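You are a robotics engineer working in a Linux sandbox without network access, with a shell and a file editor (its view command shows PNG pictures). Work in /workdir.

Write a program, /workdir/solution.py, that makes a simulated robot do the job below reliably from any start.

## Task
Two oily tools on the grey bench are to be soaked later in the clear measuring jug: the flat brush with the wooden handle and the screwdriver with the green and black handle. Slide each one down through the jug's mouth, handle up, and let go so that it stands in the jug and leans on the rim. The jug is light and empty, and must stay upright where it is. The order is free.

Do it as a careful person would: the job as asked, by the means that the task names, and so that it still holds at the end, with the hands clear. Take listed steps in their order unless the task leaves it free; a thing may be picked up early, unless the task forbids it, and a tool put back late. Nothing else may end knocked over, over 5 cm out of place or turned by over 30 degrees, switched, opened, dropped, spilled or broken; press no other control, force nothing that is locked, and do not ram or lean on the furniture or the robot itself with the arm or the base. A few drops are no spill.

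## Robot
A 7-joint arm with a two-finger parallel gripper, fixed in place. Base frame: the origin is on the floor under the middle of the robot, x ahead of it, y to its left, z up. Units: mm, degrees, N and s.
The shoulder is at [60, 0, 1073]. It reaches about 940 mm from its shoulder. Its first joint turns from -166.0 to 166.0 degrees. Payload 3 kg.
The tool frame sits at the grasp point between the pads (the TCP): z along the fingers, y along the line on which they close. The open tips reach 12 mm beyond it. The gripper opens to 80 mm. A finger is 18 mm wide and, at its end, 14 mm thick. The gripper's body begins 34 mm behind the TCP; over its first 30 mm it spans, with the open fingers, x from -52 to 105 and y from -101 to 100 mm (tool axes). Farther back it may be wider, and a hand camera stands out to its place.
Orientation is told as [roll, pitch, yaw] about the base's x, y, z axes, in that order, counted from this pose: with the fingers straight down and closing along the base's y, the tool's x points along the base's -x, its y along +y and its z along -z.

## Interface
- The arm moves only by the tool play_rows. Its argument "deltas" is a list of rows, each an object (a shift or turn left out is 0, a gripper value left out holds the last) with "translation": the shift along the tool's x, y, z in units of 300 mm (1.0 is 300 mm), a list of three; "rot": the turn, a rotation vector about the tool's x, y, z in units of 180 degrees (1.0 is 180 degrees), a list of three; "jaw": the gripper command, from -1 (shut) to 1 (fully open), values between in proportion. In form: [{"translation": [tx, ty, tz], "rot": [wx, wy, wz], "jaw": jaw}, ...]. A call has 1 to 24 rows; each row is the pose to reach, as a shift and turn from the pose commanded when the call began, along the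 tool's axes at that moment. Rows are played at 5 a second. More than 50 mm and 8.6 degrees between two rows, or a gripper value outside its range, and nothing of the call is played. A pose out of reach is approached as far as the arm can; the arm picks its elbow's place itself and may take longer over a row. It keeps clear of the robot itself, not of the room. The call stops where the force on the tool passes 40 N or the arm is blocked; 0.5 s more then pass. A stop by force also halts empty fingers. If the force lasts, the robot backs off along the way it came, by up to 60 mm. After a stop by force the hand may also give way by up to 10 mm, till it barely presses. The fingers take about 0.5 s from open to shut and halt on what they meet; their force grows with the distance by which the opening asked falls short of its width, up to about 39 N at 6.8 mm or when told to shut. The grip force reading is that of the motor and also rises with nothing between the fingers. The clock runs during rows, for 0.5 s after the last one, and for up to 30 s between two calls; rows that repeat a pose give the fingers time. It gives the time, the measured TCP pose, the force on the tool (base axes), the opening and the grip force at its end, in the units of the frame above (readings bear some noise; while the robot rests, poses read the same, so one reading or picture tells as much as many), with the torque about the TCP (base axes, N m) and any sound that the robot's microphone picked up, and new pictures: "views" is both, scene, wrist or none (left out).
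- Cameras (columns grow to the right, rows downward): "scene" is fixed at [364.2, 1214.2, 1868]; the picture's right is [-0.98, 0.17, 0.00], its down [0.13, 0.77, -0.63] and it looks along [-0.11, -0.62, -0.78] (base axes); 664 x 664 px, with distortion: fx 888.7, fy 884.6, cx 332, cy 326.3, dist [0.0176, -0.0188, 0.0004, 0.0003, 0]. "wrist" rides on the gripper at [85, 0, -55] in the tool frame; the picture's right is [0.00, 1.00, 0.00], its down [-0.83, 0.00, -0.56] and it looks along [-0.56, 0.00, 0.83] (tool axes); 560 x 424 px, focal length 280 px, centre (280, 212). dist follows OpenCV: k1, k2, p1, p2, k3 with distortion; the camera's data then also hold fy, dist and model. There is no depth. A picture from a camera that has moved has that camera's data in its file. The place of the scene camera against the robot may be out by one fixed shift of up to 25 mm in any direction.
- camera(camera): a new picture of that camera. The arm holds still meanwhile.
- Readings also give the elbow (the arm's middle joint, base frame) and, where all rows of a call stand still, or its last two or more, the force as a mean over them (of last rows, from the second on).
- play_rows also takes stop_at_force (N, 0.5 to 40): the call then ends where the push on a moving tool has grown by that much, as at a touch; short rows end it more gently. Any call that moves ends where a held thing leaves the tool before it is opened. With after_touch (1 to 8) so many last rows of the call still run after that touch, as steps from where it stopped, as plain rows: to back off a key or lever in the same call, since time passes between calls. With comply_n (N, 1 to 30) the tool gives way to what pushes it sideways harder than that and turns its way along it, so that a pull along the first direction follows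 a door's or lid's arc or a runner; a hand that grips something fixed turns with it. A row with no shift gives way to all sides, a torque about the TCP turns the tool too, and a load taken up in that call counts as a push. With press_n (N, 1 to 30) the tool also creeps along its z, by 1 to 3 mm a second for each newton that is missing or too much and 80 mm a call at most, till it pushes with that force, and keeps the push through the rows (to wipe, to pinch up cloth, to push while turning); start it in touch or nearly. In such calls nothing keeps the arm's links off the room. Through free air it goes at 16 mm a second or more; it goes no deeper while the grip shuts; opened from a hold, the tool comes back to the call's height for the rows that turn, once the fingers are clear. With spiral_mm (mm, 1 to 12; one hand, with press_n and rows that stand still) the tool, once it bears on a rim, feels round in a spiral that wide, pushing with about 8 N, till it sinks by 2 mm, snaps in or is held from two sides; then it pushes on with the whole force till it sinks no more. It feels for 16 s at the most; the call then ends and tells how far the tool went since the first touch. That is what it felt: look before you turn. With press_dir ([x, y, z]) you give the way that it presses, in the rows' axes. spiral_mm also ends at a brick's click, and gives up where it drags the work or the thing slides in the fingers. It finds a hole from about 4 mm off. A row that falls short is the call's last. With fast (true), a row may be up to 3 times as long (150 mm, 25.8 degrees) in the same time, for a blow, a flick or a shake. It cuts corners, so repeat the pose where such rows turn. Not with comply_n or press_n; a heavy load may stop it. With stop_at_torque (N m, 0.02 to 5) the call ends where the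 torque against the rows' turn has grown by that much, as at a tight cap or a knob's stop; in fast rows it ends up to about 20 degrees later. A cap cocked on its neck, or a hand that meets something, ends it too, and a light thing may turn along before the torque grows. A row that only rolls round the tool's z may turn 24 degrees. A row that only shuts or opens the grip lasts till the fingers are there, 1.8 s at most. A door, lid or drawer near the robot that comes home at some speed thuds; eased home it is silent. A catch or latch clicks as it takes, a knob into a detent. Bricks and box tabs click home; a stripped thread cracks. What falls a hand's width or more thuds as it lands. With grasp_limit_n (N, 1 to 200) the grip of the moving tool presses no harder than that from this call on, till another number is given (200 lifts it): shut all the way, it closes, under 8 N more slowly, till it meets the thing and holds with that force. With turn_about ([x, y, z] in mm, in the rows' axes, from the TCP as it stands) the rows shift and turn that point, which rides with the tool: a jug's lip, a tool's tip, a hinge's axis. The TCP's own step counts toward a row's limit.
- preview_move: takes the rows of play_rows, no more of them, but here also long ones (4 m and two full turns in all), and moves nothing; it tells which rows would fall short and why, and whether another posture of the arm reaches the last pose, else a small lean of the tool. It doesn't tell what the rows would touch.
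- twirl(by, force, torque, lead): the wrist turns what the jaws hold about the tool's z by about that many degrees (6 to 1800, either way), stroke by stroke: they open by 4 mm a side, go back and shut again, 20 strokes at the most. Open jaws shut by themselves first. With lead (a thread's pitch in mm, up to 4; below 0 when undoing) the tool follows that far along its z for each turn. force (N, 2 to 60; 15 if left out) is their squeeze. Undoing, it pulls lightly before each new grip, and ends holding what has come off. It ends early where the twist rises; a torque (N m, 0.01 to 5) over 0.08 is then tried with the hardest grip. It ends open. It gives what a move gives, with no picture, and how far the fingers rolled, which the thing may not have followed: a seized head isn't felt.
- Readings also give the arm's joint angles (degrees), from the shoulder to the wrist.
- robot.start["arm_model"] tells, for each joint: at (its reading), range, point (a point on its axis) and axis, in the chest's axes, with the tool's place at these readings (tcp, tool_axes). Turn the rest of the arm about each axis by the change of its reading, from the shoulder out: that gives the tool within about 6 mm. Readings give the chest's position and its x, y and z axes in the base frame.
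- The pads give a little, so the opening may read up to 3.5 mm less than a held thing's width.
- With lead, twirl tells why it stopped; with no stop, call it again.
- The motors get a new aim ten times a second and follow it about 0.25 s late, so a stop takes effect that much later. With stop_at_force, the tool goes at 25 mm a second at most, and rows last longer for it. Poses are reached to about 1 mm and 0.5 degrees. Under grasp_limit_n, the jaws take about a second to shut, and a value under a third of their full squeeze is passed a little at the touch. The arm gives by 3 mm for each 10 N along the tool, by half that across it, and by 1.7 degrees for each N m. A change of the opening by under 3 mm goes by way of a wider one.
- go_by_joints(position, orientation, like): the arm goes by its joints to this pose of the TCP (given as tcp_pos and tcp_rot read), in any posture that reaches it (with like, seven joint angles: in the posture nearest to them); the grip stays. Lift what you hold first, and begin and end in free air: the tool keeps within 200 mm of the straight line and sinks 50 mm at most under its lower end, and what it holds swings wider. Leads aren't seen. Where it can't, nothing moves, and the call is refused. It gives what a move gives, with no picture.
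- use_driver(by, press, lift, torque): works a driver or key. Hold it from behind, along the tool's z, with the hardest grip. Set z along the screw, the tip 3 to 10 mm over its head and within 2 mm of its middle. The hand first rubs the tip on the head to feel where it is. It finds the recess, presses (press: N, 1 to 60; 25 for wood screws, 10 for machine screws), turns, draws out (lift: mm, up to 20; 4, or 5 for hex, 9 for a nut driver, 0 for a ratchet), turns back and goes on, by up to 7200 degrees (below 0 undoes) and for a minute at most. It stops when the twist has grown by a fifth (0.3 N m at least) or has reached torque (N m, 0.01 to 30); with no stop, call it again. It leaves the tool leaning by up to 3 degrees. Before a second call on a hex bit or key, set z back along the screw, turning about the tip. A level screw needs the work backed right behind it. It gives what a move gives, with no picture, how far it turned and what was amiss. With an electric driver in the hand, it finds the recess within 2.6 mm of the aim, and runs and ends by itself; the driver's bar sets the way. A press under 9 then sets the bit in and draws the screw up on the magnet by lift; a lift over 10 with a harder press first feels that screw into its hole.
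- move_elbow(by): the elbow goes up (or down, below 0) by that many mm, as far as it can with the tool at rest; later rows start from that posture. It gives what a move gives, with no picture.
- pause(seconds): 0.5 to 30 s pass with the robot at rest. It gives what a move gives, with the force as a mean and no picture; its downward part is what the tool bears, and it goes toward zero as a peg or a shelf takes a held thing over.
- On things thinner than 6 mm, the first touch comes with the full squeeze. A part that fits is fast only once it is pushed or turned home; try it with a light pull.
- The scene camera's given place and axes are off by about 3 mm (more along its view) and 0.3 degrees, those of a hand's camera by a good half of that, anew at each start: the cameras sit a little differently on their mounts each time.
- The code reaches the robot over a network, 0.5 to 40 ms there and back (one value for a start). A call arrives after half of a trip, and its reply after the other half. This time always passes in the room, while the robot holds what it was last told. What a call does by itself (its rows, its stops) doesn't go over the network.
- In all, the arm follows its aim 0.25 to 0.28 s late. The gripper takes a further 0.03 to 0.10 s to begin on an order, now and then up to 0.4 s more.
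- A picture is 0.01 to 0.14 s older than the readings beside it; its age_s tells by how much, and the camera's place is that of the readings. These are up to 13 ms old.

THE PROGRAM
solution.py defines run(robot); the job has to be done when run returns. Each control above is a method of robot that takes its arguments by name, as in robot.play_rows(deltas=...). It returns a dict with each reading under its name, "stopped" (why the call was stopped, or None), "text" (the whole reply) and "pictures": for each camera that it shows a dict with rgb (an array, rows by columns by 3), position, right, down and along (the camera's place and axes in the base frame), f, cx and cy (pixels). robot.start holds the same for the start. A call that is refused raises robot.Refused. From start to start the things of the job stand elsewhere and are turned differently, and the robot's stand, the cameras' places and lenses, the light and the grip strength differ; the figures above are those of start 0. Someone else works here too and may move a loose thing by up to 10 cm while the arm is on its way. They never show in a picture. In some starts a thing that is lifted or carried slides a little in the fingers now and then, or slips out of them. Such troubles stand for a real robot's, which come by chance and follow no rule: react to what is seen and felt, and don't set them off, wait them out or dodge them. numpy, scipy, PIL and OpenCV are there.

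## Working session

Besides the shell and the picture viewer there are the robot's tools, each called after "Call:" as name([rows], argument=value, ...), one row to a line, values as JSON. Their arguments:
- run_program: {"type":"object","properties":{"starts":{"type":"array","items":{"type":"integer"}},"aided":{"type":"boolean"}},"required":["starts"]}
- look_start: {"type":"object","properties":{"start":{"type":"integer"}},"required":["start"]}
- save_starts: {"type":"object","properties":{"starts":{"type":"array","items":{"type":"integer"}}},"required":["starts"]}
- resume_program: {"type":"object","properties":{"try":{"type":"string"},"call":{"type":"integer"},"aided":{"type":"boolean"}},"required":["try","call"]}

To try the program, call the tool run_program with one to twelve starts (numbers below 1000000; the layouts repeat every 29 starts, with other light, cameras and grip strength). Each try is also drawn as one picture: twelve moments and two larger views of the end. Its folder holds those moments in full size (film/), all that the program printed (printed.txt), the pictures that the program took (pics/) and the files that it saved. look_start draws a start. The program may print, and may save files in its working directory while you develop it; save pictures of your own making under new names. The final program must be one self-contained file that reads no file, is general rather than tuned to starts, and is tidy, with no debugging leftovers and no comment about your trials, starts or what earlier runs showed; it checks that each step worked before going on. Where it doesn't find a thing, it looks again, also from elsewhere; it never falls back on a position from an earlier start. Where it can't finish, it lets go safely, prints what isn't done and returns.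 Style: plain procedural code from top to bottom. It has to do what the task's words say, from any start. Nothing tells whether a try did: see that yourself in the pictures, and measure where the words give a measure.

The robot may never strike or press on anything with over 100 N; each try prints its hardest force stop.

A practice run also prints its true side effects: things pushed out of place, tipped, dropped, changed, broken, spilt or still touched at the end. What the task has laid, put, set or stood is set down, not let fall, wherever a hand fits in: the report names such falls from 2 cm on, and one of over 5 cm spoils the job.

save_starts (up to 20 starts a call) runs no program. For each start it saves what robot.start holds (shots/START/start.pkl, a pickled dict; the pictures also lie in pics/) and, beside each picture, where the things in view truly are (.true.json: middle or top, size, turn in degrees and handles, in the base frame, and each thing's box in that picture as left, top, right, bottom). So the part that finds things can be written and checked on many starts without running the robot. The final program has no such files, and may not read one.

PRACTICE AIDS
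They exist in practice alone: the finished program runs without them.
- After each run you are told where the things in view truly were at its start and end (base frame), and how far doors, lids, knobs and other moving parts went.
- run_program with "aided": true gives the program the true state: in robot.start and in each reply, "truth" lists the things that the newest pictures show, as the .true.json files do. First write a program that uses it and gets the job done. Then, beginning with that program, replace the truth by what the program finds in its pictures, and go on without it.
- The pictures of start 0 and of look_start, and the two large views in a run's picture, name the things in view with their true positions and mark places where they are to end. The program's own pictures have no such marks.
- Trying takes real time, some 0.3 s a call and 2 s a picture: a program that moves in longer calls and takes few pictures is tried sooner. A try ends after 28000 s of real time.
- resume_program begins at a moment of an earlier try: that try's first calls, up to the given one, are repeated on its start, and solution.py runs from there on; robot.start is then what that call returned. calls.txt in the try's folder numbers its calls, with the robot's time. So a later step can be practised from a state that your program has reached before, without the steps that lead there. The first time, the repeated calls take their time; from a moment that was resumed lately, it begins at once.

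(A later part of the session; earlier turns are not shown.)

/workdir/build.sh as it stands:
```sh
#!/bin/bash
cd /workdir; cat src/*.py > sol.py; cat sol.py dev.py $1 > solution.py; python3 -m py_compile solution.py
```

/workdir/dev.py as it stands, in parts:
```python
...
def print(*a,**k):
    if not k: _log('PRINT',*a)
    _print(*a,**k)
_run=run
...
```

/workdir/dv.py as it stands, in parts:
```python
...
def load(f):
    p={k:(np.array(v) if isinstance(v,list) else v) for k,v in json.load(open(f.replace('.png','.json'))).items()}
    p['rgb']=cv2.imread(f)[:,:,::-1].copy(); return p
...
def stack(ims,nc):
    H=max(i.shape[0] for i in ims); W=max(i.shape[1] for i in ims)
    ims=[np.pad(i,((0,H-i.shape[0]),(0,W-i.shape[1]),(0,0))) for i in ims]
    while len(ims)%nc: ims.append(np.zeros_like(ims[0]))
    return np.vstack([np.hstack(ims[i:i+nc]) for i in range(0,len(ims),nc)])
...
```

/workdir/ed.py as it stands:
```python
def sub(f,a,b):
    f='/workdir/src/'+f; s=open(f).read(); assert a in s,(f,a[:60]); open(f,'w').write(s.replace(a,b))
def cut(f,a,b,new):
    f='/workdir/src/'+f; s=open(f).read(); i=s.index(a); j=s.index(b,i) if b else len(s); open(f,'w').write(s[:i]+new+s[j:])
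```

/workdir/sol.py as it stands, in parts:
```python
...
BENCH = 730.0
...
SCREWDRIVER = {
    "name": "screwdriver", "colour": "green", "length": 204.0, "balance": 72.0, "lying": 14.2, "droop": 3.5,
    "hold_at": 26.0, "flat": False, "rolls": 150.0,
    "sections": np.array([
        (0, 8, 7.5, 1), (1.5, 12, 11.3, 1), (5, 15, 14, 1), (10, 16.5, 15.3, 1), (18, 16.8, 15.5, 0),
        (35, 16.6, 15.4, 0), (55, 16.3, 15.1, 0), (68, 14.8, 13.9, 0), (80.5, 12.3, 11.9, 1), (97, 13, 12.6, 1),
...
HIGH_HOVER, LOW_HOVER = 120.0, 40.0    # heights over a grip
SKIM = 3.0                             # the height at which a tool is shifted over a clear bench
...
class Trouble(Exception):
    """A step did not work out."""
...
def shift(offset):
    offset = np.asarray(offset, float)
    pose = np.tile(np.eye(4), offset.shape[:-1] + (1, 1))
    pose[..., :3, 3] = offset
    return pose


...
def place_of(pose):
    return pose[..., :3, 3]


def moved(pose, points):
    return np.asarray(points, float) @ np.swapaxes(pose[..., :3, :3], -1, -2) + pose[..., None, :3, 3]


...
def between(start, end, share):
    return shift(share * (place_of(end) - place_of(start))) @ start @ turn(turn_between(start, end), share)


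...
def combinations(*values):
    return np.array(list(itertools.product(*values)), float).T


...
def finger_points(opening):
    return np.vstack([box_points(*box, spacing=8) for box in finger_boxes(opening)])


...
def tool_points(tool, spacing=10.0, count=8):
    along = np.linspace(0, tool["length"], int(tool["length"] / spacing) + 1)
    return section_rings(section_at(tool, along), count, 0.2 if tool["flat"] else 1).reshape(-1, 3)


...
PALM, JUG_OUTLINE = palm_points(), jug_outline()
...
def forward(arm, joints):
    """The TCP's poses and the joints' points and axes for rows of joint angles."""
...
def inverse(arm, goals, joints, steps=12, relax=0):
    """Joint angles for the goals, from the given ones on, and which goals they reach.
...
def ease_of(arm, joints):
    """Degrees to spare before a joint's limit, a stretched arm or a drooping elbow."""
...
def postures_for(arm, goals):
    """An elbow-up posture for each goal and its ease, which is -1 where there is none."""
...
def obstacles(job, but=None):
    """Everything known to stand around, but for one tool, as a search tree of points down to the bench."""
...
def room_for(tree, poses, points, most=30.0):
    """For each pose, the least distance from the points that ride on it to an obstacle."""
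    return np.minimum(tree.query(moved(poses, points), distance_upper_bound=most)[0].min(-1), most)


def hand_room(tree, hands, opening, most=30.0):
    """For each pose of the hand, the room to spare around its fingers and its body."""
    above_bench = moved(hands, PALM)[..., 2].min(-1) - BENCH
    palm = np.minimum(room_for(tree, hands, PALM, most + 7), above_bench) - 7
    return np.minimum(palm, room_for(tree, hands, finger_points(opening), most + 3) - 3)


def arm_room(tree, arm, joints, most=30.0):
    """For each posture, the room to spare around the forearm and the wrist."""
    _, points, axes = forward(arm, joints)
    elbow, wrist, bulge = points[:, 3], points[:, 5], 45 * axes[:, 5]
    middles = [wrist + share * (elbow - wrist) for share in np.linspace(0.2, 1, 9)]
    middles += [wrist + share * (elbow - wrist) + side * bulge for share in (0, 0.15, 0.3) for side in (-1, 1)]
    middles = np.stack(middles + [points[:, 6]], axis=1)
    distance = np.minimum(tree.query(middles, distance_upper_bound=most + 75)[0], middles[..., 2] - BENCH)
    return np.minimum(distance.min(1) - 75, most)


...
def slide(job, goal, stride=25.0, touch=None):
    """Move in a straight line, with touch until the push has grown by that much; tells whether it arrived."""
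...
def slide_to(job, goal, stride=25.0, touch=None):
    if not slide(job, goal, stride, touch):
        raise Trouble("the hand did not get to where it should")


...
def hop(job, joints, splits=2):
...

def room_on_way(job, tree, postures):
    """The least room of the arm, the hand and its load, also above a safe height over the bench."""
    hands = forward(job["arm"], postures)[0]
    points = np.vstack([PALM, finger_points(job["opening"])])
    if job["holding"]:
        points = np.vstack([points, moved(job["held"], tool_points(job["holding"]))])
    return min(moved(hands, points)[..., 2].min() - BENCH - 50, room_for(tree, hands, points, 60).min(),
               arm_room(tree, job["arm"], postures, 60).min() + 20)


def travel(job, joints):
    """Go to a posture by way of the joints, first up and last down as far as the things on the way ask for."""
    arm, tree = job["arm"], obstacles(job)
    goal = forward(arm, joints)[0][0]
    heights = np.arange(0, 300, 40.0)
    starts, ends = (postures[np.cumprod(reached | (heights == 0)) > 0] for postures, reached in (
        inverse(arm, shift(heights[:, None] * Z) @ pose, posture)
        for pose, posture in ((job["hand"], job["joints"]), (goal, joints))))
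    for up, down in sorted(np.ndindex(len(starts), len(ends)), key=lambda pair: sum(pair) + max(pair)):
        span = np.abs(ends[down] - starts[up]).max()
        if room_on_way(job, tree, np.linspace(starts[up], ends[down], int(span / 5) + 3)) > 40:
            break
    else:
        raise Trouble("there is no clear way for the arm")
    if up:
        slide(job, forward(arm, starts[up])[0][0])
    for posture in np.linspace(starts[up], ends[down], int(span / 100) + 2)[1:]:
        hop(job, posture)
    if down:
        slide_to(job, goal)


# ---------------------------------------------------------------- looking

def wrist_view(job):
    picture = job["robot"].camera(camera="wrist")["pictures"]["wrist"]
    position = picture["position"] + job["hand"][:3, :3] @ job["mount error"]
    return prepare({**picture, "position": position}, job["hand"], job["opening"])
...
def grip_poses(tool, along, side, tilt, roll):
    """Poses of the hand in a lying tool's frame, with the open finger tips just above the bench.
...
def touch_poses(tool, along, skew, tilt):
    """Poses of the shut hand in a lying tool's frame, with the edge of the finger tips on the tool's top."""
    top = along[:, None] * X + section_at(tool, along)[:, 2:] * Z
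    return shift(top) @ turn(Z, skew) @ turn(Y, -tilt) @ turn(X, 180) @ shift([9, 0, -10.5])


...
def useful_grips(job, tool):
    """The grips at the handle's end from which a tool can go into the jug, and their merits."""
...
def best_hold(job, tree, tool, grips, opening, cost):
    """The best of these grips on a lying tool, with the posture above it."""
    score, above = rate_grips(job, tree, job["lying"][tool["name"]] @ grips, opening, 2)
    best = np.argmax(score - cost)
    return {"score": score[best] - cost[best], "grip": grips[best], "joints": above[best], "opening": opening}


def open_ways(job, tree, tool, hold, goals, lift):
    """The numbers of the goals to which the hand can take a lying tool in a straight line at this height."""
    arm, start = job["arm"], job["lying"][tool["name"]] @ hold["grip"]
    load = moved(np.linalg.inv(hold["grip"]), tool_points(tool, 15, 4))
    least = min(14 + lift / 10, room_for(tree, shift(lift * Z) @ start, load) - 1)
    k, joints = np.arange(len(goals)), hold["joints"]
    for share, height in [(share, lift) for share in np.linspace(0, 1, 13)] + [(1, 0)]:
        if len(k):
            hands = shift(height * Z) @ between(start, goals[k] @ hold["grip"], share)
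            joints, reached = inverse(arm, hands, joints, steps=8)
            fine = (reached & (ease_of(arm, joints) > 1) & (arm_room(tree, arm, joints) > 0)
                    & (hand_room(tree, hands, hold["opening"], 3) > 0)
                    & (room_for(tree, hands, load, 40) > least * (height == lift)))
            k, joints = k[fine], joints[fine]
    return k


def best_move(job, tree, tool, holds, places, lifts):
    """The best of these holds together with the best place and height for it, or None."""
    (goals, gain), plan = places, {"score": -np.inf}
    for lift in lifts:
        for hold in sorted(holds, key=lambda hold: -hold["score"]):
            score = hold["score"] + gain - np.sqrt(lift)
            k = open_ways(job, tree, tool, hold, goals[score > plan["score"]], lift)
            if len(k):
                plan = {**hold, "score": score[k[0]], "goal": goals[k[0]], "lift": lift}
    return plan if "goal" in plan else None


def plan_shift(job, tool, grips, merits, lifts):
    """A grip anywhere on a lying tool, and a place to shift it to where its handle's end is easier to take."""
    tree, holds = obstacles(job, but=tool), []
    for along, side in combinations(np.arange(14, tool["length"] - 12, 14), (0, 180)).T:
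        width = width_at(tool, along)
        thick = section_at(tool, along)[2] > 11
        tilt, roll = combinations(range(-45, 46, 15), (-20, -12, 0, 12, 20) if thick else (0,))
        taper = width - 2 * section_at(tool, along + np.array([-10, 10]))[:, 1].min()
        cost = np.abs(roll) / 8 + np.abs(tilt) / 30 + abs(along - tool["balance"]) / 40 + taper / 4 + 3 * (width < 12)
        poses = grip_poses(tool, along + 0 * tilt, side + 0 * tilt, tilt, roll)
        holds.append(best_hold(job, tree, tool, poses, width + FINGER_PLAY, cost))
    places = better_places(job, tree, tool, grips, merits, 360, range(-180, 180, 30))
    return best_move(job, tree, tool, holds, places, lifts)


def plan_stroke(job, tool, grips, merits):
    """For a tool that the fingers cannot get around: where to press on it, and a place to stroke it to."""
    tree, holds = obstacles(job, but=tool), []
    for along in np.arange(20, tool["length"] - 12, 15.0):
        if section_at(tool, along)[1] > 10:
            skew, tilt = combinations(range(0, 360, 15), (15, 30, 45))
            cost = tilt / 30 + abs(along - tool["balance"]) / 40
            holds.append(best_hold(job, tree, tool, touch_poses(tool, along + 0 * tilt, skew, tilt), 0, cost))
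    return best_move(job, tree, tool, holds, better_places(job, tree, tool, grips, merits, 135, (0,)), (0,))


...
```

View /workdir/v/a.png

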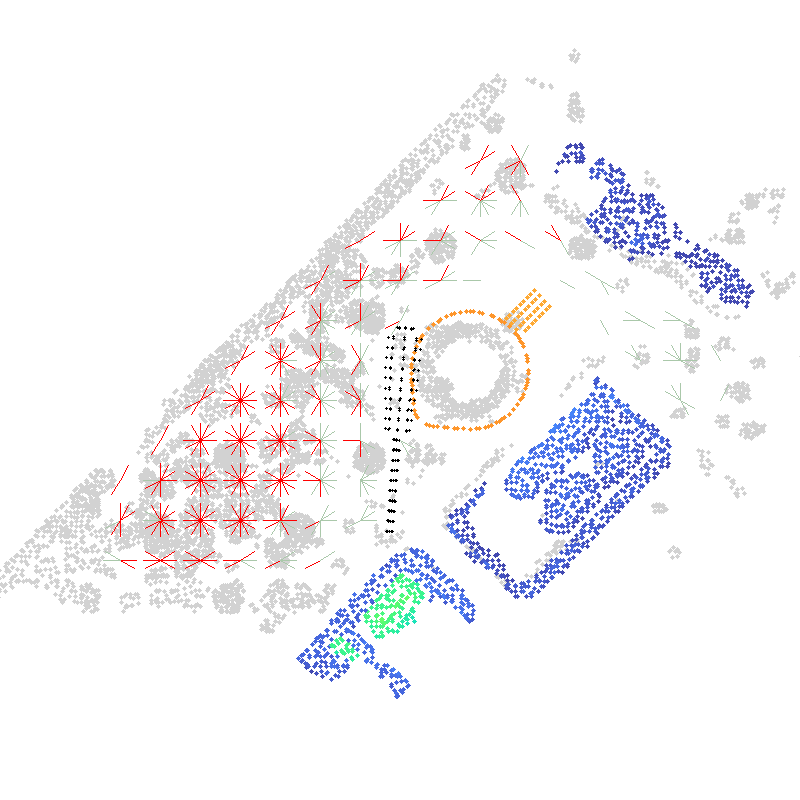

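```bash
cd /workdir && cat > t_128.py <<'E'
import pickle
from sol import *
job=pickle.load(open('runs/019_start128/dev.pkl','rb'))['jobs'][3]; tool=SCREWDRIVER; pose=job['lying']['screwdriver']; arm=job['arm']
tree=obstacles(job,but=tool)
tilt=np.arange(-45,46,15.); hands=pose@grip_poses(tool,112+0*tilt,0*tilt,tilt,0*tilt)
j,e=postures_for(arm,hands)
_,P,A=forward(arm,j)
for k in range(7):
    d,i=tree.query(P[k,3:]); print(place_of(hands[k]).round(),P[k,3:].round().tolist(),d.round(),tree.data[i].round().tolist())
print(np.linalg.inv(forward(arm,arm['at'])[0][0])@np.c_[arm['points'],np.ones(7)].T)
g,m=useful_grips(job,tool)
for along in np.arange(20, tool["length"] - 12, 15.0):
    skew, tilt = combinations(range(0, 360, 15), (15, 30, 45))
    hands=pose@touch_poses(tool, along + 0 * tilt, skew, tilt)
    j,e=postures_for(arm,hands); h=hand_room(tree,hands,0); a=arm_room(tree,arm,j)
    k=np.argsort(-np.minimum(h,a+0*e))[:4]
    print(along,[(int(skew[i]),int(tilt[i]),int(h[i]),int(a[i]),int(e[i])) for i in k])
E
python3 t_128.py
```

```text
[652. -41. 746.] [[326.0, -103.0, 1231.0], [588.0, -136.0, 940.0], [588.0, -136.0, 940.0], [647.0, -112.0, 817.0]] [237. 150. 150.  66.] [[161.0, -45.0, 1073.0], [648.0, -183.0, 811.0], [648.0, -183.0, 811.0], [656.0, -177.0, 811.0]]
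[652. -41. 746.] [[324.0, -76.0, 1250.0], [580.0, -91.0, 954.0], [580.0, -91.0, 954.0], [649.0, -91.0, 833.0]] [242. 141. 141.  73.] [[165.0, -34.0, 1073.0], [673.0, -19.0, 875.0], [673.0, -19.0, 875.0], [682.0, -26.0, 833.0]]
[652. -41. 745.] [[323.0, -49.0, 1260.0], [570.0, -56.0, 954.0], [570.0, -56.0, 954.0], [650.0, -67.0, 842.0]] [245. 135. 135.  52.] [[168.0, -23.0, 1073.0], [671.0, -16.0, 875.0], [671.0, -16.0, 875.0], [682.0, -26.0, 845.0]]
[652. -41. 744.] [[326.0, -19.0, 1262.0], [565.0, -35.0, 951.0], [565.0, -35.0, 951.0], [652.0, -41.0, 844.0]] [245. 132. 132.  30.] [[169.0, -11.0, 1073.0], [670.0, -12.0, 875.0], [670.0, -12.0, 875.0], [673.0, -19.0, 845.0]]
[652. -41. 745.] [[328.0, 12.0, 1260.0], [573.0, -15.0, 954.0], [573.0, -15.0, 954.0], [654.0, -16.0, 842.0]] [245. 125. 125.  16.] [[170.0, 0.0, 1073.0], [669.0, -5.0, 875.0], [669.0, -5.0, 875.0], [670.0, -12.0, 845.0]]
[652. -41. 746.] [[332.0, 37.0, 1250.0], [589.0, 18.0, 954.0], [589.0, 18.0, 954.0], [656.0, 9.0, 833.0]] [242. 111. 111.  12.] [[169.0, 12.0, 1073.0], [667.0, 19.0, 875.0], [667.0, 19.0, 875.0], [668.0, 9.0, 833.0]]
[652. -41. 746.] [[339.0, 62.0, 1231.0], [604.0, 61.0, 941.0], [604.0, 61.0, 941.0], [658.0, 29.0, 817.0]] [236.  94.  94.   9.] [[168.0, 23.0, 1073.0], [670.0, 46.0, 875.0], [670.0, 46.0, 875.0], [667.0, 31.0, 815.0]]
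[[ 4.04756439e+02  4.04756439e+02  5.16877295e+02  4.46489964e+02
   8.38801635e+01  8.38801635e+01  4.00070014e-02]
 [ 2.37010687e+02  2.37010687e+02  2.02097925e+02  1.65504401e+02
   2.67326291e+01  2.67326291e+01 -3.99979974e-02]
 [ 4.98041145e+01  4.98041145e+01 -2.43572065e+02 -2.66122181e+02
  -2.07050464e+02 -2.07050464e+02 -1.00000034e+02]
 [ 1.00000000e+00  1.00000000e+00  1.00000000e+00  1.00000000e+00
   1.00000000e+00  1.00000000e+00  1.00000000e+00]]
20.0 [(75, 45, -2, 6, 2), (90, 45, -2, 10, -1), (60, 45, -2, 4, 16), (45, 45, -3, 0, 52)]
35.0 [(90, 45, -3, 11, -1), (60, 45, -3, 0, 15), (75, 45, -3, 3, -1), (105, 45, -4, 11, -1)]
50.0 [(105, 45, -3, 13, -1), (90, 45, -4, 13, -1), (120, 45, -4, 4, -1), (75, 45, -4, 3, -1)]
65.0 [(90, 45, -3, 15, -1), (135, 45, -4, 1, 53), (105, 45, -4, 15, -1), (120, 45, -4, 7, -1)]
80.0 [(150, 45, -3, 6, 57), (75, 45, -4, 8, -1), (165, 45, -4, 1, 57), (90, 45, -4, 11, -1)]
95.0 [(105, 45, -3, 13, -1), (165, 45, -3, 12, 57), (90, 45, -3, 10, -1), (180, 45, -4, 4, 54)]
110.0 [(90, 45, 0, -1, -1), (165, 45, -3, -2, 55), (90, 30, -3, -3, 12), (150, 45, -4, 12, 57)]
125.0 [(105, 45, 6, 3, -1), (195, 30, 0, 1, 55), (120, 45, 0, 21, 2), (105, 30, -1, 10, 14)]
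140.0 [(195, 15, 0, 0, 58), (90, 30, -2, 13, 12), (90, 45, 10, -2, -1), (105, 30, -4, 20, 14)]
155.0 [(195, 15, 13, 2, 58), (90, 45, 4, -3, -1), (90, 30, -4, 23, 12), (90, 15, -4, 7, 39)]
170.0 [(75, 45, -4, 2, -1), (90, 30, -4, 23, 12), (60, 30, -4, 12, 18), (135, 15, -4, -1, 35)]
185.0 [(330, 15, 14, 6, 58), (315, 15, 0, 4, 57), (345, 15, -2, 6, 58), (60, 45, -3, 21, 1)]
```

View /workdir/runs/019_start128/film/06_232s.png

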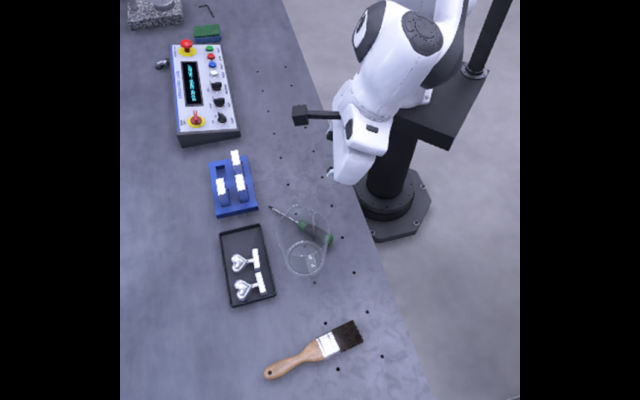

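```bash
cd /workdir && cat > e.py <<'E'
from ed import *
sub('35_map.py','''    _, points, axes = forward(arm, joints)
    elbow, wrist, bulge''','''    hands, points, axes = forward(arm, joints)
    elbow, wrist, bulge''')
sub('35_map.py','''np.stack(middles + [points[:, 6]], axis=1)''','''np.stack(middles + [moved(hands, [-205 * Z])[:, 0]], axis=1)''')
cut('40_move.py','def room_on_way','# ---------------------------------------------------------------- looking','''def room_on_way(job, tree, postures):
    """For each posture, the room above a safe height over the bench, around the hand and its load, and around the arm."""
    hands = forward(job["arm"], postures)[0]
    points = np.vstack([PALM, finger_points(job["opening"])])
    if job["holding"]:
        points = np.vstack([points, moved(job["held"], tool_points(job["holding"]))])
    return np.column_stack([moved(hands, points)[..., 2].min(1) - BENCH - 50, room_for(tree, hands, points, 60),
                            arm_room(tree, job["arm"], postures, 60) + 20])


def travel(job, joints):
    """Go to a posture by way of the joints, first up and last down as far as the things on the way ask for.

    Where no way has ample room, the highest one is taken if it is nowhere much tighter than at its ends.
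    """
    arm, tree = job["arm"], obstacles(job)
    goal = forward(arm, joints)[0][0]
    heights = np.arange(0, 300, 40.0)
    starts, ends = (postures[np.cumprod(reached | (heights == 0)) > 0] for postures, reached in (
        inverse(arm, shift(heights[:, None] * Z) @ pose, posture)
        for pose, posture in ((job["hand"], job["joints"]), (goal, joints))))
    for up, down in sorted(np.ndindex(len(starts), len(ends)), key=lambda pair: sum(pair) + max(pair)):
        span = np.abs(ends[down] - starts[up]).max()
        room = room_on_way(job, tree, np.linspace(starts[up], ends[down], int(span / 5) + 3))
        if room.min() > 40:
            break
    if (room < np.minimum(room[[0, -1]].min(0) - (10, 3, 10), 15)).any():
        raise Trouble("there is no clear way for the arm")
    if up:
        slide(job, forward(arm, starts[up])[0][0])
    for posture in np.linspace(starts[up], ends[down], int(span / 100) + 2)[1:]:
        hop(job, posture)
    if down:
        slide_to(job, goal)


''')
cut('50_plan.py','def open_ways','def best_move','''def open_ways(job, tree, tool, hold, goals, lift):
    """The numbers of the goals to which the hand can take a lying tool in a straight line at this height."""
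    arm, start = job["arm"], job["lying"][tool["name"]] @ hold["grip"]
    load = moved(np.linalg.inv(hold["grip"]), tool_points(tool, 15, 4))
    least = min(14 + lift / 10, room_for(tree, shift(lift * Z) @ start, load) - 1)
    k, joints = np.arange(len(goals)), hold["joints"]
    for share, height in [(share, lift) for share in np.linspace(0, 1, 13)] + [(1, 0), (1, HIGH_HOVER)]:
        if len(k):
            hands = shift(height * Z) @ between(start, goals[k] @ hold["grip"], share)
            joints, reached = inverse(arm, hands, joints, steps=8)
            fine = (reached & (ease_of(arm, joints) > 1 + 9 * share) & (arm_room(tree, arm, joints) > 10 * share)
                    & (hand_room(tree, hands, hold["opening"], 3) > 0)
                    & (room_for(tree, hands, load, 40) >= least * (height == lift)))
            k, joints = k[fine], joints[fine]
    return k


''')
sub('50_plan.py','range(-180, 180, 30))','range(-150, 151, 30))')
cut('50_plan.py','    for along in np.arange(20, tool["length"] - 12, 15.0):','    return best_move(job, tree, tool, holds, better_places','''    skew, tilt = combinations(range(0, 360, 15), (15, 30, 45))
    for along in np.arange(20, tool["length"] - 12, 15.0):
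        cost = tilt / 30 + abs(along - tool["balance"]) / 40
        holds.append(best_hold(job, tree, tool, touch_poses(tool, along + 0 * tilt, skew, tilt), 0, cost))
''')
E
python3 e.py && ./build.sh && cat > t_128.py <<'E'
import pickle
from sol import *
job=pickle.load(open('runs/019_start128/dev.pkl','rb'))['jobs'][3]; tool=SCREWDRIVER; pose=job['lying']['screwdriver']; arm=job['arm']
tree=obstacles(job,but=tool)
g,m=useful_grips(job,tool)
print(plan_shift(job,tool,g,m,(SKIM,110,220)))
p=plan_stroke(job,tool,g,m); print(p and (p['grip'].round(2),place_of(p['goal'])-place_of(pose),p['score']))
for d in ('125','132'):
    job=pickle.load(open('runs/019_start%s/dev.pkl'%d,'rb'))['jobs'][-1]; arm=job['arm']
    g,m=useful_grips(job,tool); p=plan_shift(job,tool,g,m,(SKIM,110,220)); print(p and (place_of(p['grip']),place_of(p['goal']),p['score'],p['lift']))
E
python3 t_128.py; cat x_stroke.py | head -30; sed -n 70,80p runs/019_start128/calls.txt | cut -c1-150; cat t_all.py
```

```text
None
(array([[-9.3000e-01, -2.6000e-01, -2.5000e-01,  1.4923e+02],
       [-2.5000e-01,  9.7000e-01, -7.0000e-02, -1.5500e+00],
       [ 2.6000e-01,  0.0000e+00, -9.7000e-01,  1.5470e+01],
       [ 0.0000e+00,  0.0000e+00,  0.0000e+00,  1.0000e+00]]), array([-135.,    0.,    0.]), np.float64(71.47611328045586))
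(array([13.36336035,  3.79563352, 10.40896629]), array([492.72312785,  98.38191568, 748.59549485]), np.float64(80.15993834428646), 3.0)
(array([69.87361684,  0.        ,  2.06634641]), array([393.53177581, 252.51064407, 748.59549485]), np.float64(118.49769961217959), 3.0)
def experiment(robot):
    job=begin(robot); review_jug(job); pick_up(job,BRUSH); let_go_safely(job)
70 120.0 s play_rows
71 120.0 s camera
72 123.6 s play_rows
73 123.6 s camera
74 127.5 s go_by_joints
75 129.1 s play_rows
76 130.1 s go_by_joints
77 131.3 s play_rows
78 131.3 s camera
79 132.8 s play_rows
80 132.8 s camera
import sys,pickle,time,glob,re
from multiprocessing import Pool
from sol import *
def one(d):
    D=pickle.load(open(d+'/dev.pkl','rb')); job=D['jobs'][0]; tool=SCREWDRIVER; n=tool['name']; out=d[5:]
    g,m=useful_grips(job,tool); tree=obstacles(job,but=tool)
    for moves in range(4):
        pose=job['lying'][n]
        sc,_=rate_grips(job,tree,pose@g,width_at(tool,tool['hold_at'])+FINGER_PLAY); b=np.argmax(sc+m); f=footing(job,tool,pose,tool['rolls'])
        poss=np.isfinite(sc[b]); good=m[b]>m.max()-6 and f>EDGE_MARGIN
        out+=' | %s %d f%d g%s'%(balance_point(tool,pose)[:2].round().astype(int),heading_of(pose[:3,0]),f,b//2 if poss else '-')
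        if poss and (good or moves>1): break
        p=plan_shift(job,tool,g,m,(SKIM,) if poss else (SKIM,110,220))
        if p is None: out+=' none'; break
        out+=' L%d@%d'%(p['lift'],p['grip'][0,3]); job['lying'][n]=p['goal']
    return out
for o in Pool(2).imap(one,sys.argv[1:]): print(o)
```

```bash
cd /workdir && python3 - <<'E'
import pickle
s=pickle.load(open('shots/12/start.pkl','rb'))
open('x_resume.py','w').write('''
def experiment(robot):
    robot.start=dict(robot.play_rows(deltas=[{"jaw":1.0}]*4,views="both"))
    robot.start["arm_model"]=%r
    _run(robot)
'''%s['arm_model'])
E
./build.sh x_resume.py; ls runs | tail -3
```

```text
019_start132
019_start135
019_start137
```

Call:
resume_program(try="019_start128", call=76, aided=true)

```text
start 128: the program ran to its end; ended at 493 s after 218 calls; force stops 0; side effects: none; picture: runs/020_start128/film.png
truly, at the start (base frame, mm): chip brush middle [906.0, 162.0, 738.0], turned 145.0 degrees; measuring jug middle [734.0, 39.0, 802.0], turned 45.0 degrees; cross screwdriver middle [518.0, 30.0, 745.0], turned 45.0 degrees; aluminium blank middle [594.0, -269.0, 771.0], turned -135.0 degrees; light switch middle [476.0, -412.0, 782.0], turned to 60.0 degrees (shut 0.0, open 60.0); aluminium blank middle [654.0, -209.0, 771.0], turned -135.0 degrees; main switch middle [526.0, -467.0, 795.0], turned to 90.0 degrees (shut 0.0, open 90.0); vice switch middle [427.0, -462.0, 782.0], turned to 0.0 degrees (shut 0.0, open 60.0); aluminium blank middle [689.0, -244.0, 771.0], turned -135.0 degrees; blank rack middle [641.0, -257.0, 741.0], turned -135.0 degrees; program switch middle [374.0, -515.0, 782.0], turned to 0.0 degrees (shut 0.0, open 60.0)
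truly, at the end (base frame, mm): chip brush middle [777.0, 24.0, 842.0], turned -179.0 degrees; measuring jug middle [746.0, 36.0, 802.0], turned 50.0 degrees; cross screwdriver middle [736.0, 35.0, 820.0], turned -90.0 degrees; aluminium blank middle [654.0, -209.0, 771.0], turned -135.0 degrees; aluminium blank middle [689.0, -244.0, 771.0], turned -135.0 degrees; milled heart middle [810.0, -89.0, 743.0], turned -138.0 degrees; parts tray middle [811.0, -87.0, 739.0], turned -134.0 degrees; milled heart middle [857.0, -42.0, 743.0], turned -131.0 degrees; aluminium blank middle [594.0, -269.0, 771.0], turned -135.0 degrees; blank rack middle [641.0, -257.0, 741.0], turned -135.0 degrees
truly, parts that move: light switch turns from 0 (shut) to 60 (open) degrees: 60 at the start, 60 to 60 on the way, 60 at the end; main switch turns from 0 (shut) to 90 (open) degrees: 90 at the start, 90 to 90 on the way, 90 at the end; vice switch turns from 0 (shut) to 60 (open) degrees: 0 at the start, 0 to 0 on the way, 0 at the end; program switch turns from 0 (shut) to 60 (open) degrees: 0 at the start, 0 to 0 on the way, 0 at the end; emergency stop slides from 0 (shut) to 8 (open) mm: 0 at the start, 0 to 0 on the way, 0 at the end; start button slides from 0 (shut) to 4 (open) mm: -0 at the start, -0 to -0 on the way, -0 at the end; stop button slides from 0 (shut) to 4 (open) mm: -0 at the start, -0 to -0 on the way, -0 at the end; reset button slides from 0 (shut) to 4 (open) mm: -0 at the start, -0 to -0 on the way, -0 at the end
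Trouble: the fingers did not get down around the screwdriver.
Both tools stand in the jug.
```

```bash
cd /workdir && grep -v standing runs/020_start128/dev.txt | cut -c1-170 | head -70
```

```text
131.5  mount [-1.5, 1.5, 1.5]
131.5  lying screwdriver 0.47 ([104, -740], 21) err mid [-659.4, -461.7, -40.0] dir [49.9, 5.7]
131.5  lying brush 0.95 ([999, 93], 145) err mid [-5.7, 2.3, 0.5] dir [-0.3, 0.0]
131.5  jug v0 n1 0.55 [725, 26] 45 err [0.1, -2.2] -1
140.4 survey [725, 26] v4 t3.5
140.4  jug v4 n4 0.58 [724, 29] 45 err [-0.5, 0.1] -1
156.5 survey [171, -714] v8 t3.8
156.5  lying screwdriver 0.39 ([232, -567], -89) err mid [626.2, -425.8, 38.7] dir [9.0, 0.6]
156.5  lying screwdriver 0.61 ([653, 67], -92) err mid [0.6, 0.2, 0.4] dir [5.9, 0.6]
163.6    posture off [13, 0, -3, 124, -30, 51, -92] [0, 0, 9, 124, -30, 51, -92]
170.7 survey [650, -5] v12 t3.7
170.7  lying screwdriver 0.77 ([660, 70], -94) err mid [-2.3, 3.3, 0.2] dir [3.8, 0.6]
170.7  grips [40.3, 39.4, 33.4, 30.5, 33.3, 32.5] edge 160 foot 23 t2.3
170.7  DRAG ([489, -27], -64, '88.0', 'lift', 3.0) t2.2
170.7 take screwdriver [167.6, 0.0, 7.1] z [-0.2, -0.0, -0.98] D
186.9  hover v13 0.88 gap 6.1 err mid [-8.4, 3.8, -0.1] dir [3.9, 0.6]
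187.9    stop 38 play_rows stopped in row 2: the force on the tool changed by as much as was asked; the commanded pose now lies on the ro [0.2, 0.5, 0.8]
187.9    slide short 38.8 [-17, 36, 6, 114, 20, 34, -115]
187.9 PRINT Trouble: the fingers did not get down around the screwdriver.
199.2 survey [724, 29] v17 t4.2
199.2  jug v17 n4 0.59 [725, 28] 45 err [0.2, -0.5] -1
211.2 survey [655, -2] v21 t4.0
211.2  lying screwdriver 0.77 ([661, 69], -94) err mid [-2.2, 4.2, 0.2] dir [3.8, 0.6]
211.2  grips [40.3, 39.4, 33.4, 30.5, 33.3, 32.5] edge 166 foot 30 t2.6
211.2  DRAG None t1.9
211.2  STROKE ([526, 69], -94, '74.0', 'lift', 0) t0.9
232.7  hover v22 0.91 gap 5.1 err mid [-4.2, 5.7, 0.1] dir [5.6, 0.6]
237.0    stop 67 play_rows stopped in row 7: the force on the tool changed by as much as was asked; the commanded pose now lies on the ro [0.1, 0.5, 0.1]
237.0    slide short 5.3 [-13, 41, 2, 108, 25, 40, 46]
237.0    JUG MOVED [735.0, 39.0, 802.0] [746.0, 36.0, 802.0] 46.0 50.0 0
253.0 survey [521, -2] v26 t3.7
253.0  lying screwdriver 0.79 ([647, 71], -101) err mid [-2.5, -0.1, 4.2] dir [-1.6, 3.7]
253.0  grips [40.3, 39.4, 33.4, 30.5, 33.3, 32.3] edge 152 foot 8 t2.5
253.0  DRAG ([565, 69], -71, '85.6', 'lift', 3.0) t2.2
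253.0 take screwdriver [167.6, 0.0, 7.1] z [-0.2, 0.0, -0.98] U
267.9  hover v27 0.95 gap 2.2 err mid [-4.2, -0.1, 4.1] dir [-0.9, 3.7]
273.0  holding w 5.1
277.3    stop 89 play_rows stopped in row 3: the force on the tool changed by as much as was asked; the commanded pose now lies on the ro [0.5, 0.4, 1.1]
277.3 open; tip [-92.9, -152.0, 9.2]
291.0 survey [589, 1] v31 t3.8
291.0  lying screwdriver 0.79 ([583, 73], -77) err mid [-2.4, 0.1, 4.2] dir [-1.5, 3.7]
291.0  grips [40.3, 39.4, 33.4, 30.3, 33.3, 32.3] edge 128 foot 20 t2.4
291.0 take screwdriver [20.0, 0.0, 0.0] z [0.69, -0.0, -0.73] D
307.8  hover v32 0.81 gap 2.1 err mid [-1.4, -1.5, 4.3] dir [-1.3, 3.7]
311.9  holding w 32.7
311.9  find_held v33 0.92 gap 5.7 tilt 40.6 [21.2, 0.0, 3.7] err mid [-2.1, 0.1, 3.8] dir [-0.2, 6.6]
315.4  find_held v34 0.92 gap 0.5 tilt 40.5 [21.5, 0.0, 4.1] err mid [-2.5, -0.2, 3.2] dir [-1.2, 6.4]
315.4  plan 480 ('tip', [-21, -21, 5], 'lean 25 to 45', 'hand tilt 22', 'score 42.8') t0.7
322.0  find_held v35 0.85 gap 7.7 tilt 42.0 [21.6, 0.0, 6.9] err mid [-2.9, -0.2, 3.6] dir [-0.5, 8.0]
323.4  jug v35 n1 0.44 [735, 21] 25 err [-1.9, -3.5] -25
329.0 survey [725, 28] v37 t0.3
329.0  jug v37 n2 0.41 [736, 25] 50 err [-0.3, -0.0] 0
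329.0  find_held v38 0.89 gap 1.5 tilt 41.7 [21.4, 0.0, 6.5] err mid [-2.0, 0.3, 4.6] dir [0.3, 8.0]
329.0  plan 480 ('tip', [0, -30, 5], 'lean 25 to 90', 'hand tilt 20', 'score 42.9') t0.7
332.4  find_held v39 0.86 gap 10.5 tilt 45.5 [20.6, 0.0, 6.2] err mid [-2.3, 0.3, 3.2] dir [-0.1, 7.5]
333.7  jug v39 n1 0.56 [737, 23] 50 err [0.5, -2.1] 0
337.6  jug v39 n1 0.51 [737, 22] 50 err [0.5, -2.8] 0
337.6  find_held v40 0.86 gap 1.1 tilt 45.7 [20.6, 0.0, 6.6] err mid [-3.0, -0.5, 2.5] dir [-0.0, 6.7]
342.3  find_held v41 0.86 gap 0.9 tilt 45.3 [21.1, 0.0, 6.2] err mid [-3.0, 0.1, 3.4] dir [-0.0, 8.0]
349.7    stop 136 play_rows stopped in row 12: the force on the tool changed by as much as was asked; the commanded pose now lies on the r [0.3, 0.3, 0.5]
349.7    slide short 9.0 [0, 34, 3, 96, 20, 51, -100]
349.7 open; tip [0.2, -29.6, 6.2]
364.5 survey [736, 25] v45 t3.6
364.5  jug v45 n4 0.50 [736, 25] 50 err [-0.3, -0.0] 0
375.8 survey [901, 163] v49 t3.6
375.8  lying brush 0.96 ([999, 95], 145) err mid [-4.2, 0.4, 0.5] dir [-0.4, 0.0]
375.8  grips [33.7, 26.8] edge 140 foot 97 t1.0
375.8  DRAG ([575, -89], 85, '82.8', 'lift', 220) t0.8
375.8 take brush [196.0, 0.0, 7.9] z [-0.5, 0.0, -0.87] U
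387.3  hover v50 0.96 gap 0.6 err mid [-3.6, 0.3, 0.5] dir [-0.6, 0.0]
```

```bash
cd /workdir && ls runs/020_start128/film && cat > t_touch.py <<'E'
import pickle,sys
from sol import *
D=pickle.load(open(sys.argv[1]+'/dev.pkl','rb'))
for v in map(int,sys.argv[2:]):
    V=D['views'][v-1]; hand=V['hand']; jug=V['jug']
    J=moved(jug,JUG_OUTLINE); cols=(J[:,None]-np.arange(0,145,3.)[:,None]*Z).reshape(-1,3); T=cKDTree(cols)
    for down in (0,20,40):
        P=moved(shift(-down*Z)@hand,PALM); d,i=T.query(P); k=np.argsort(d)[:3]
        print(v,down,place_of(hand).round(),hand[:3,2].round(2),[(PALM[a].round().tolist(),round(d[a],1),cols[i[a]].round().tolist()) for a in k[:2]])
    cv2.imwrite('v/w%d.png'%v,V['pic']['rgb'][...,::-1])
    print({k:(t['centre'],t.get('size')) for k,t in V['truth'].items()})
E
python3 t_touch.py runs/020_start128 13 22; python3 -c "
import cv2,numpy as np
cv2.imwrite('/workdir/v/a.png',np.hstack([cv2.imread('/workdir/v/w%d.png'%k) for k in (13,22)]))"
```

```text
00_0s.png
01_31s.png
02_55s.png
03_87s.png
04_119s.png
05_147s.png
06_190s.png
07_248s.png
08_308s.png
09_357s.png
10_441s.png
11_493s.png
13 0 [648. -97. 784.] [ 0.02  0.26 -0.97] [([-52.0, -18.0, -48.0], np.float64(36.8), [681.0, -25.0, 845.0]), ([-52.0, -18.0, -58.0], np.float64(39.2), [681.0, -25.0, 854.0])]
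13 20 [648. -97. 784.] [ 0.02  0.26 -0.97] [([-82.0, -42.0, -108.0], np.float64(25.3), [695.0, -28.0, 875.0]), ([-71.0, -31.0, -108.0], np.float64(34.0), [688.0, -27.0, 875.0])]
13 40 [648. -97. 784.] [ 0.02  0.26 -0.97] [([-82.0, -42.0, -108.0], np.float64(20.4), [695.0, -28.0, 869.0]), ([-82.0, -42.0, -124.0], np.float64(26.5), [695.0, -28.0, 875.0])]
{'chip brush': ([906.0, 162.0, 738.0], [220.0, 51.0, 17.0]), 'measuring jug': ([735.0, 39.0, 802.0], [173.0, 120.0, 145.0]), 'cross screwdriver': ([649.0, -34.0, 742.0], [204.0, 34.0, 31.0]), 'aluminium blank': ([594.0, -269.0, 771.0], [52.0, 20.0, 72.0]), 'blank rack': ([641.0, -257.0, 741.0], [182.0, 112.0, 22.0]), 'milled heart': ([857.0, -42.0, 743.0], [52.0, 20.0, 68.0]), 'parts tray': ([811.0, -87.0, 739.0], [200.0, 110.0, 18.0]), 'light switch': ([476.0, -412.0, 782.0], None), 'main switch': ([526.0, -467.0, 795.0], None), 'vice switch': ([427.0, -462.0, 782.0], None)}
22 0 [648. -80. 793.] [-0.04  0.31 -0.95] [([93.0, 15.0, -57.0], np.float64(20.8), [669.0, -5.0, 875.0]), ([85.0, 15.0, -62.0], np.float64(21.0), [670.0, -12.0, 875.0])]
22 20 [648. -80. 793.] [-0.04  0.31 -0.95] [([85.0, 15.0, -62.0], np.float64(20.7), [670.0, -12.0, 860.0]), ([90.0, 15.0, -69.0], np.float64(20.7), [670.0, -12.0, 866.0])]
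22 40 [648. -80. 793.] [-0.04  0.31 -0.95] [([85.0, 15.0, -62.0], np.float64(20.6), [670.0, -12.0, 839.0]), ([90.0, 15.0, -69.0], np.float64(20.7), [670.0, -12.0, 848.0])]
{'chip brush': ([906.0, 162.0, 738.0], [220.0, 51.0, 17.0]), 'measuring jug': ([735.0, 39.0, 802.0], [173.0, 120.0, 145.0]), 'cross screwdriver': ([649.0, -34.0, 742.0], [204.0, 34.0, 31.0]), 'aluminium blank': ([594.0, -269.0, 771.0], [52.0, 20.0, 72.0]), 'milled heart': ([857.0, -42.0, 743.0], [52.0, 20.0, 68.0]), 'parts tray': ([811.0, -87.0, 739.0], [200.0, 110.0, 18.0]), 'blank rack': ([641.0, -257.0, 741.0], [182.0, 112.0, 22.0]), 'light switch': ([476.0, -412.0, 782.0], None), 'main switch': ([526.0, -467.0, 795.0], None), 'vice switch': ([427.0, -462.0, 782.0], None)}
```

View /workdir/v/a.png

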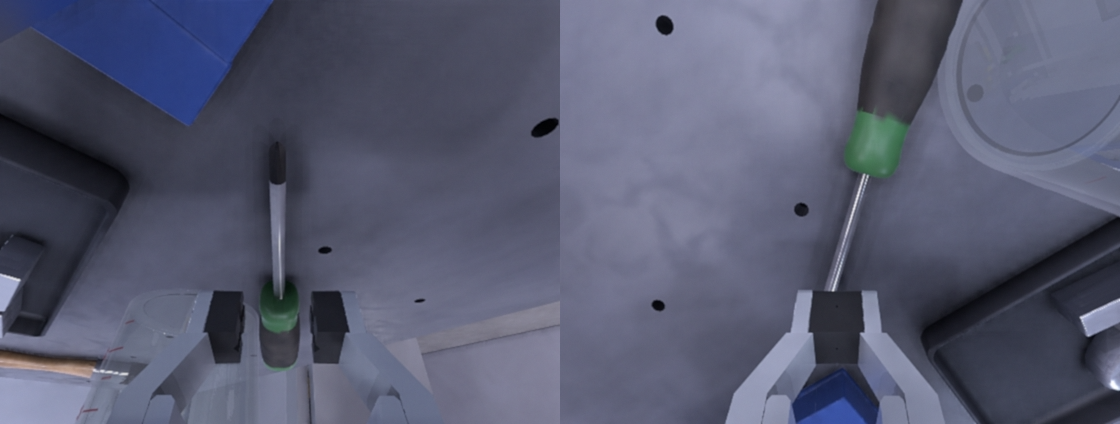

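```bash
cd /workdir && ./build.sh
```

```text
(no output)
```

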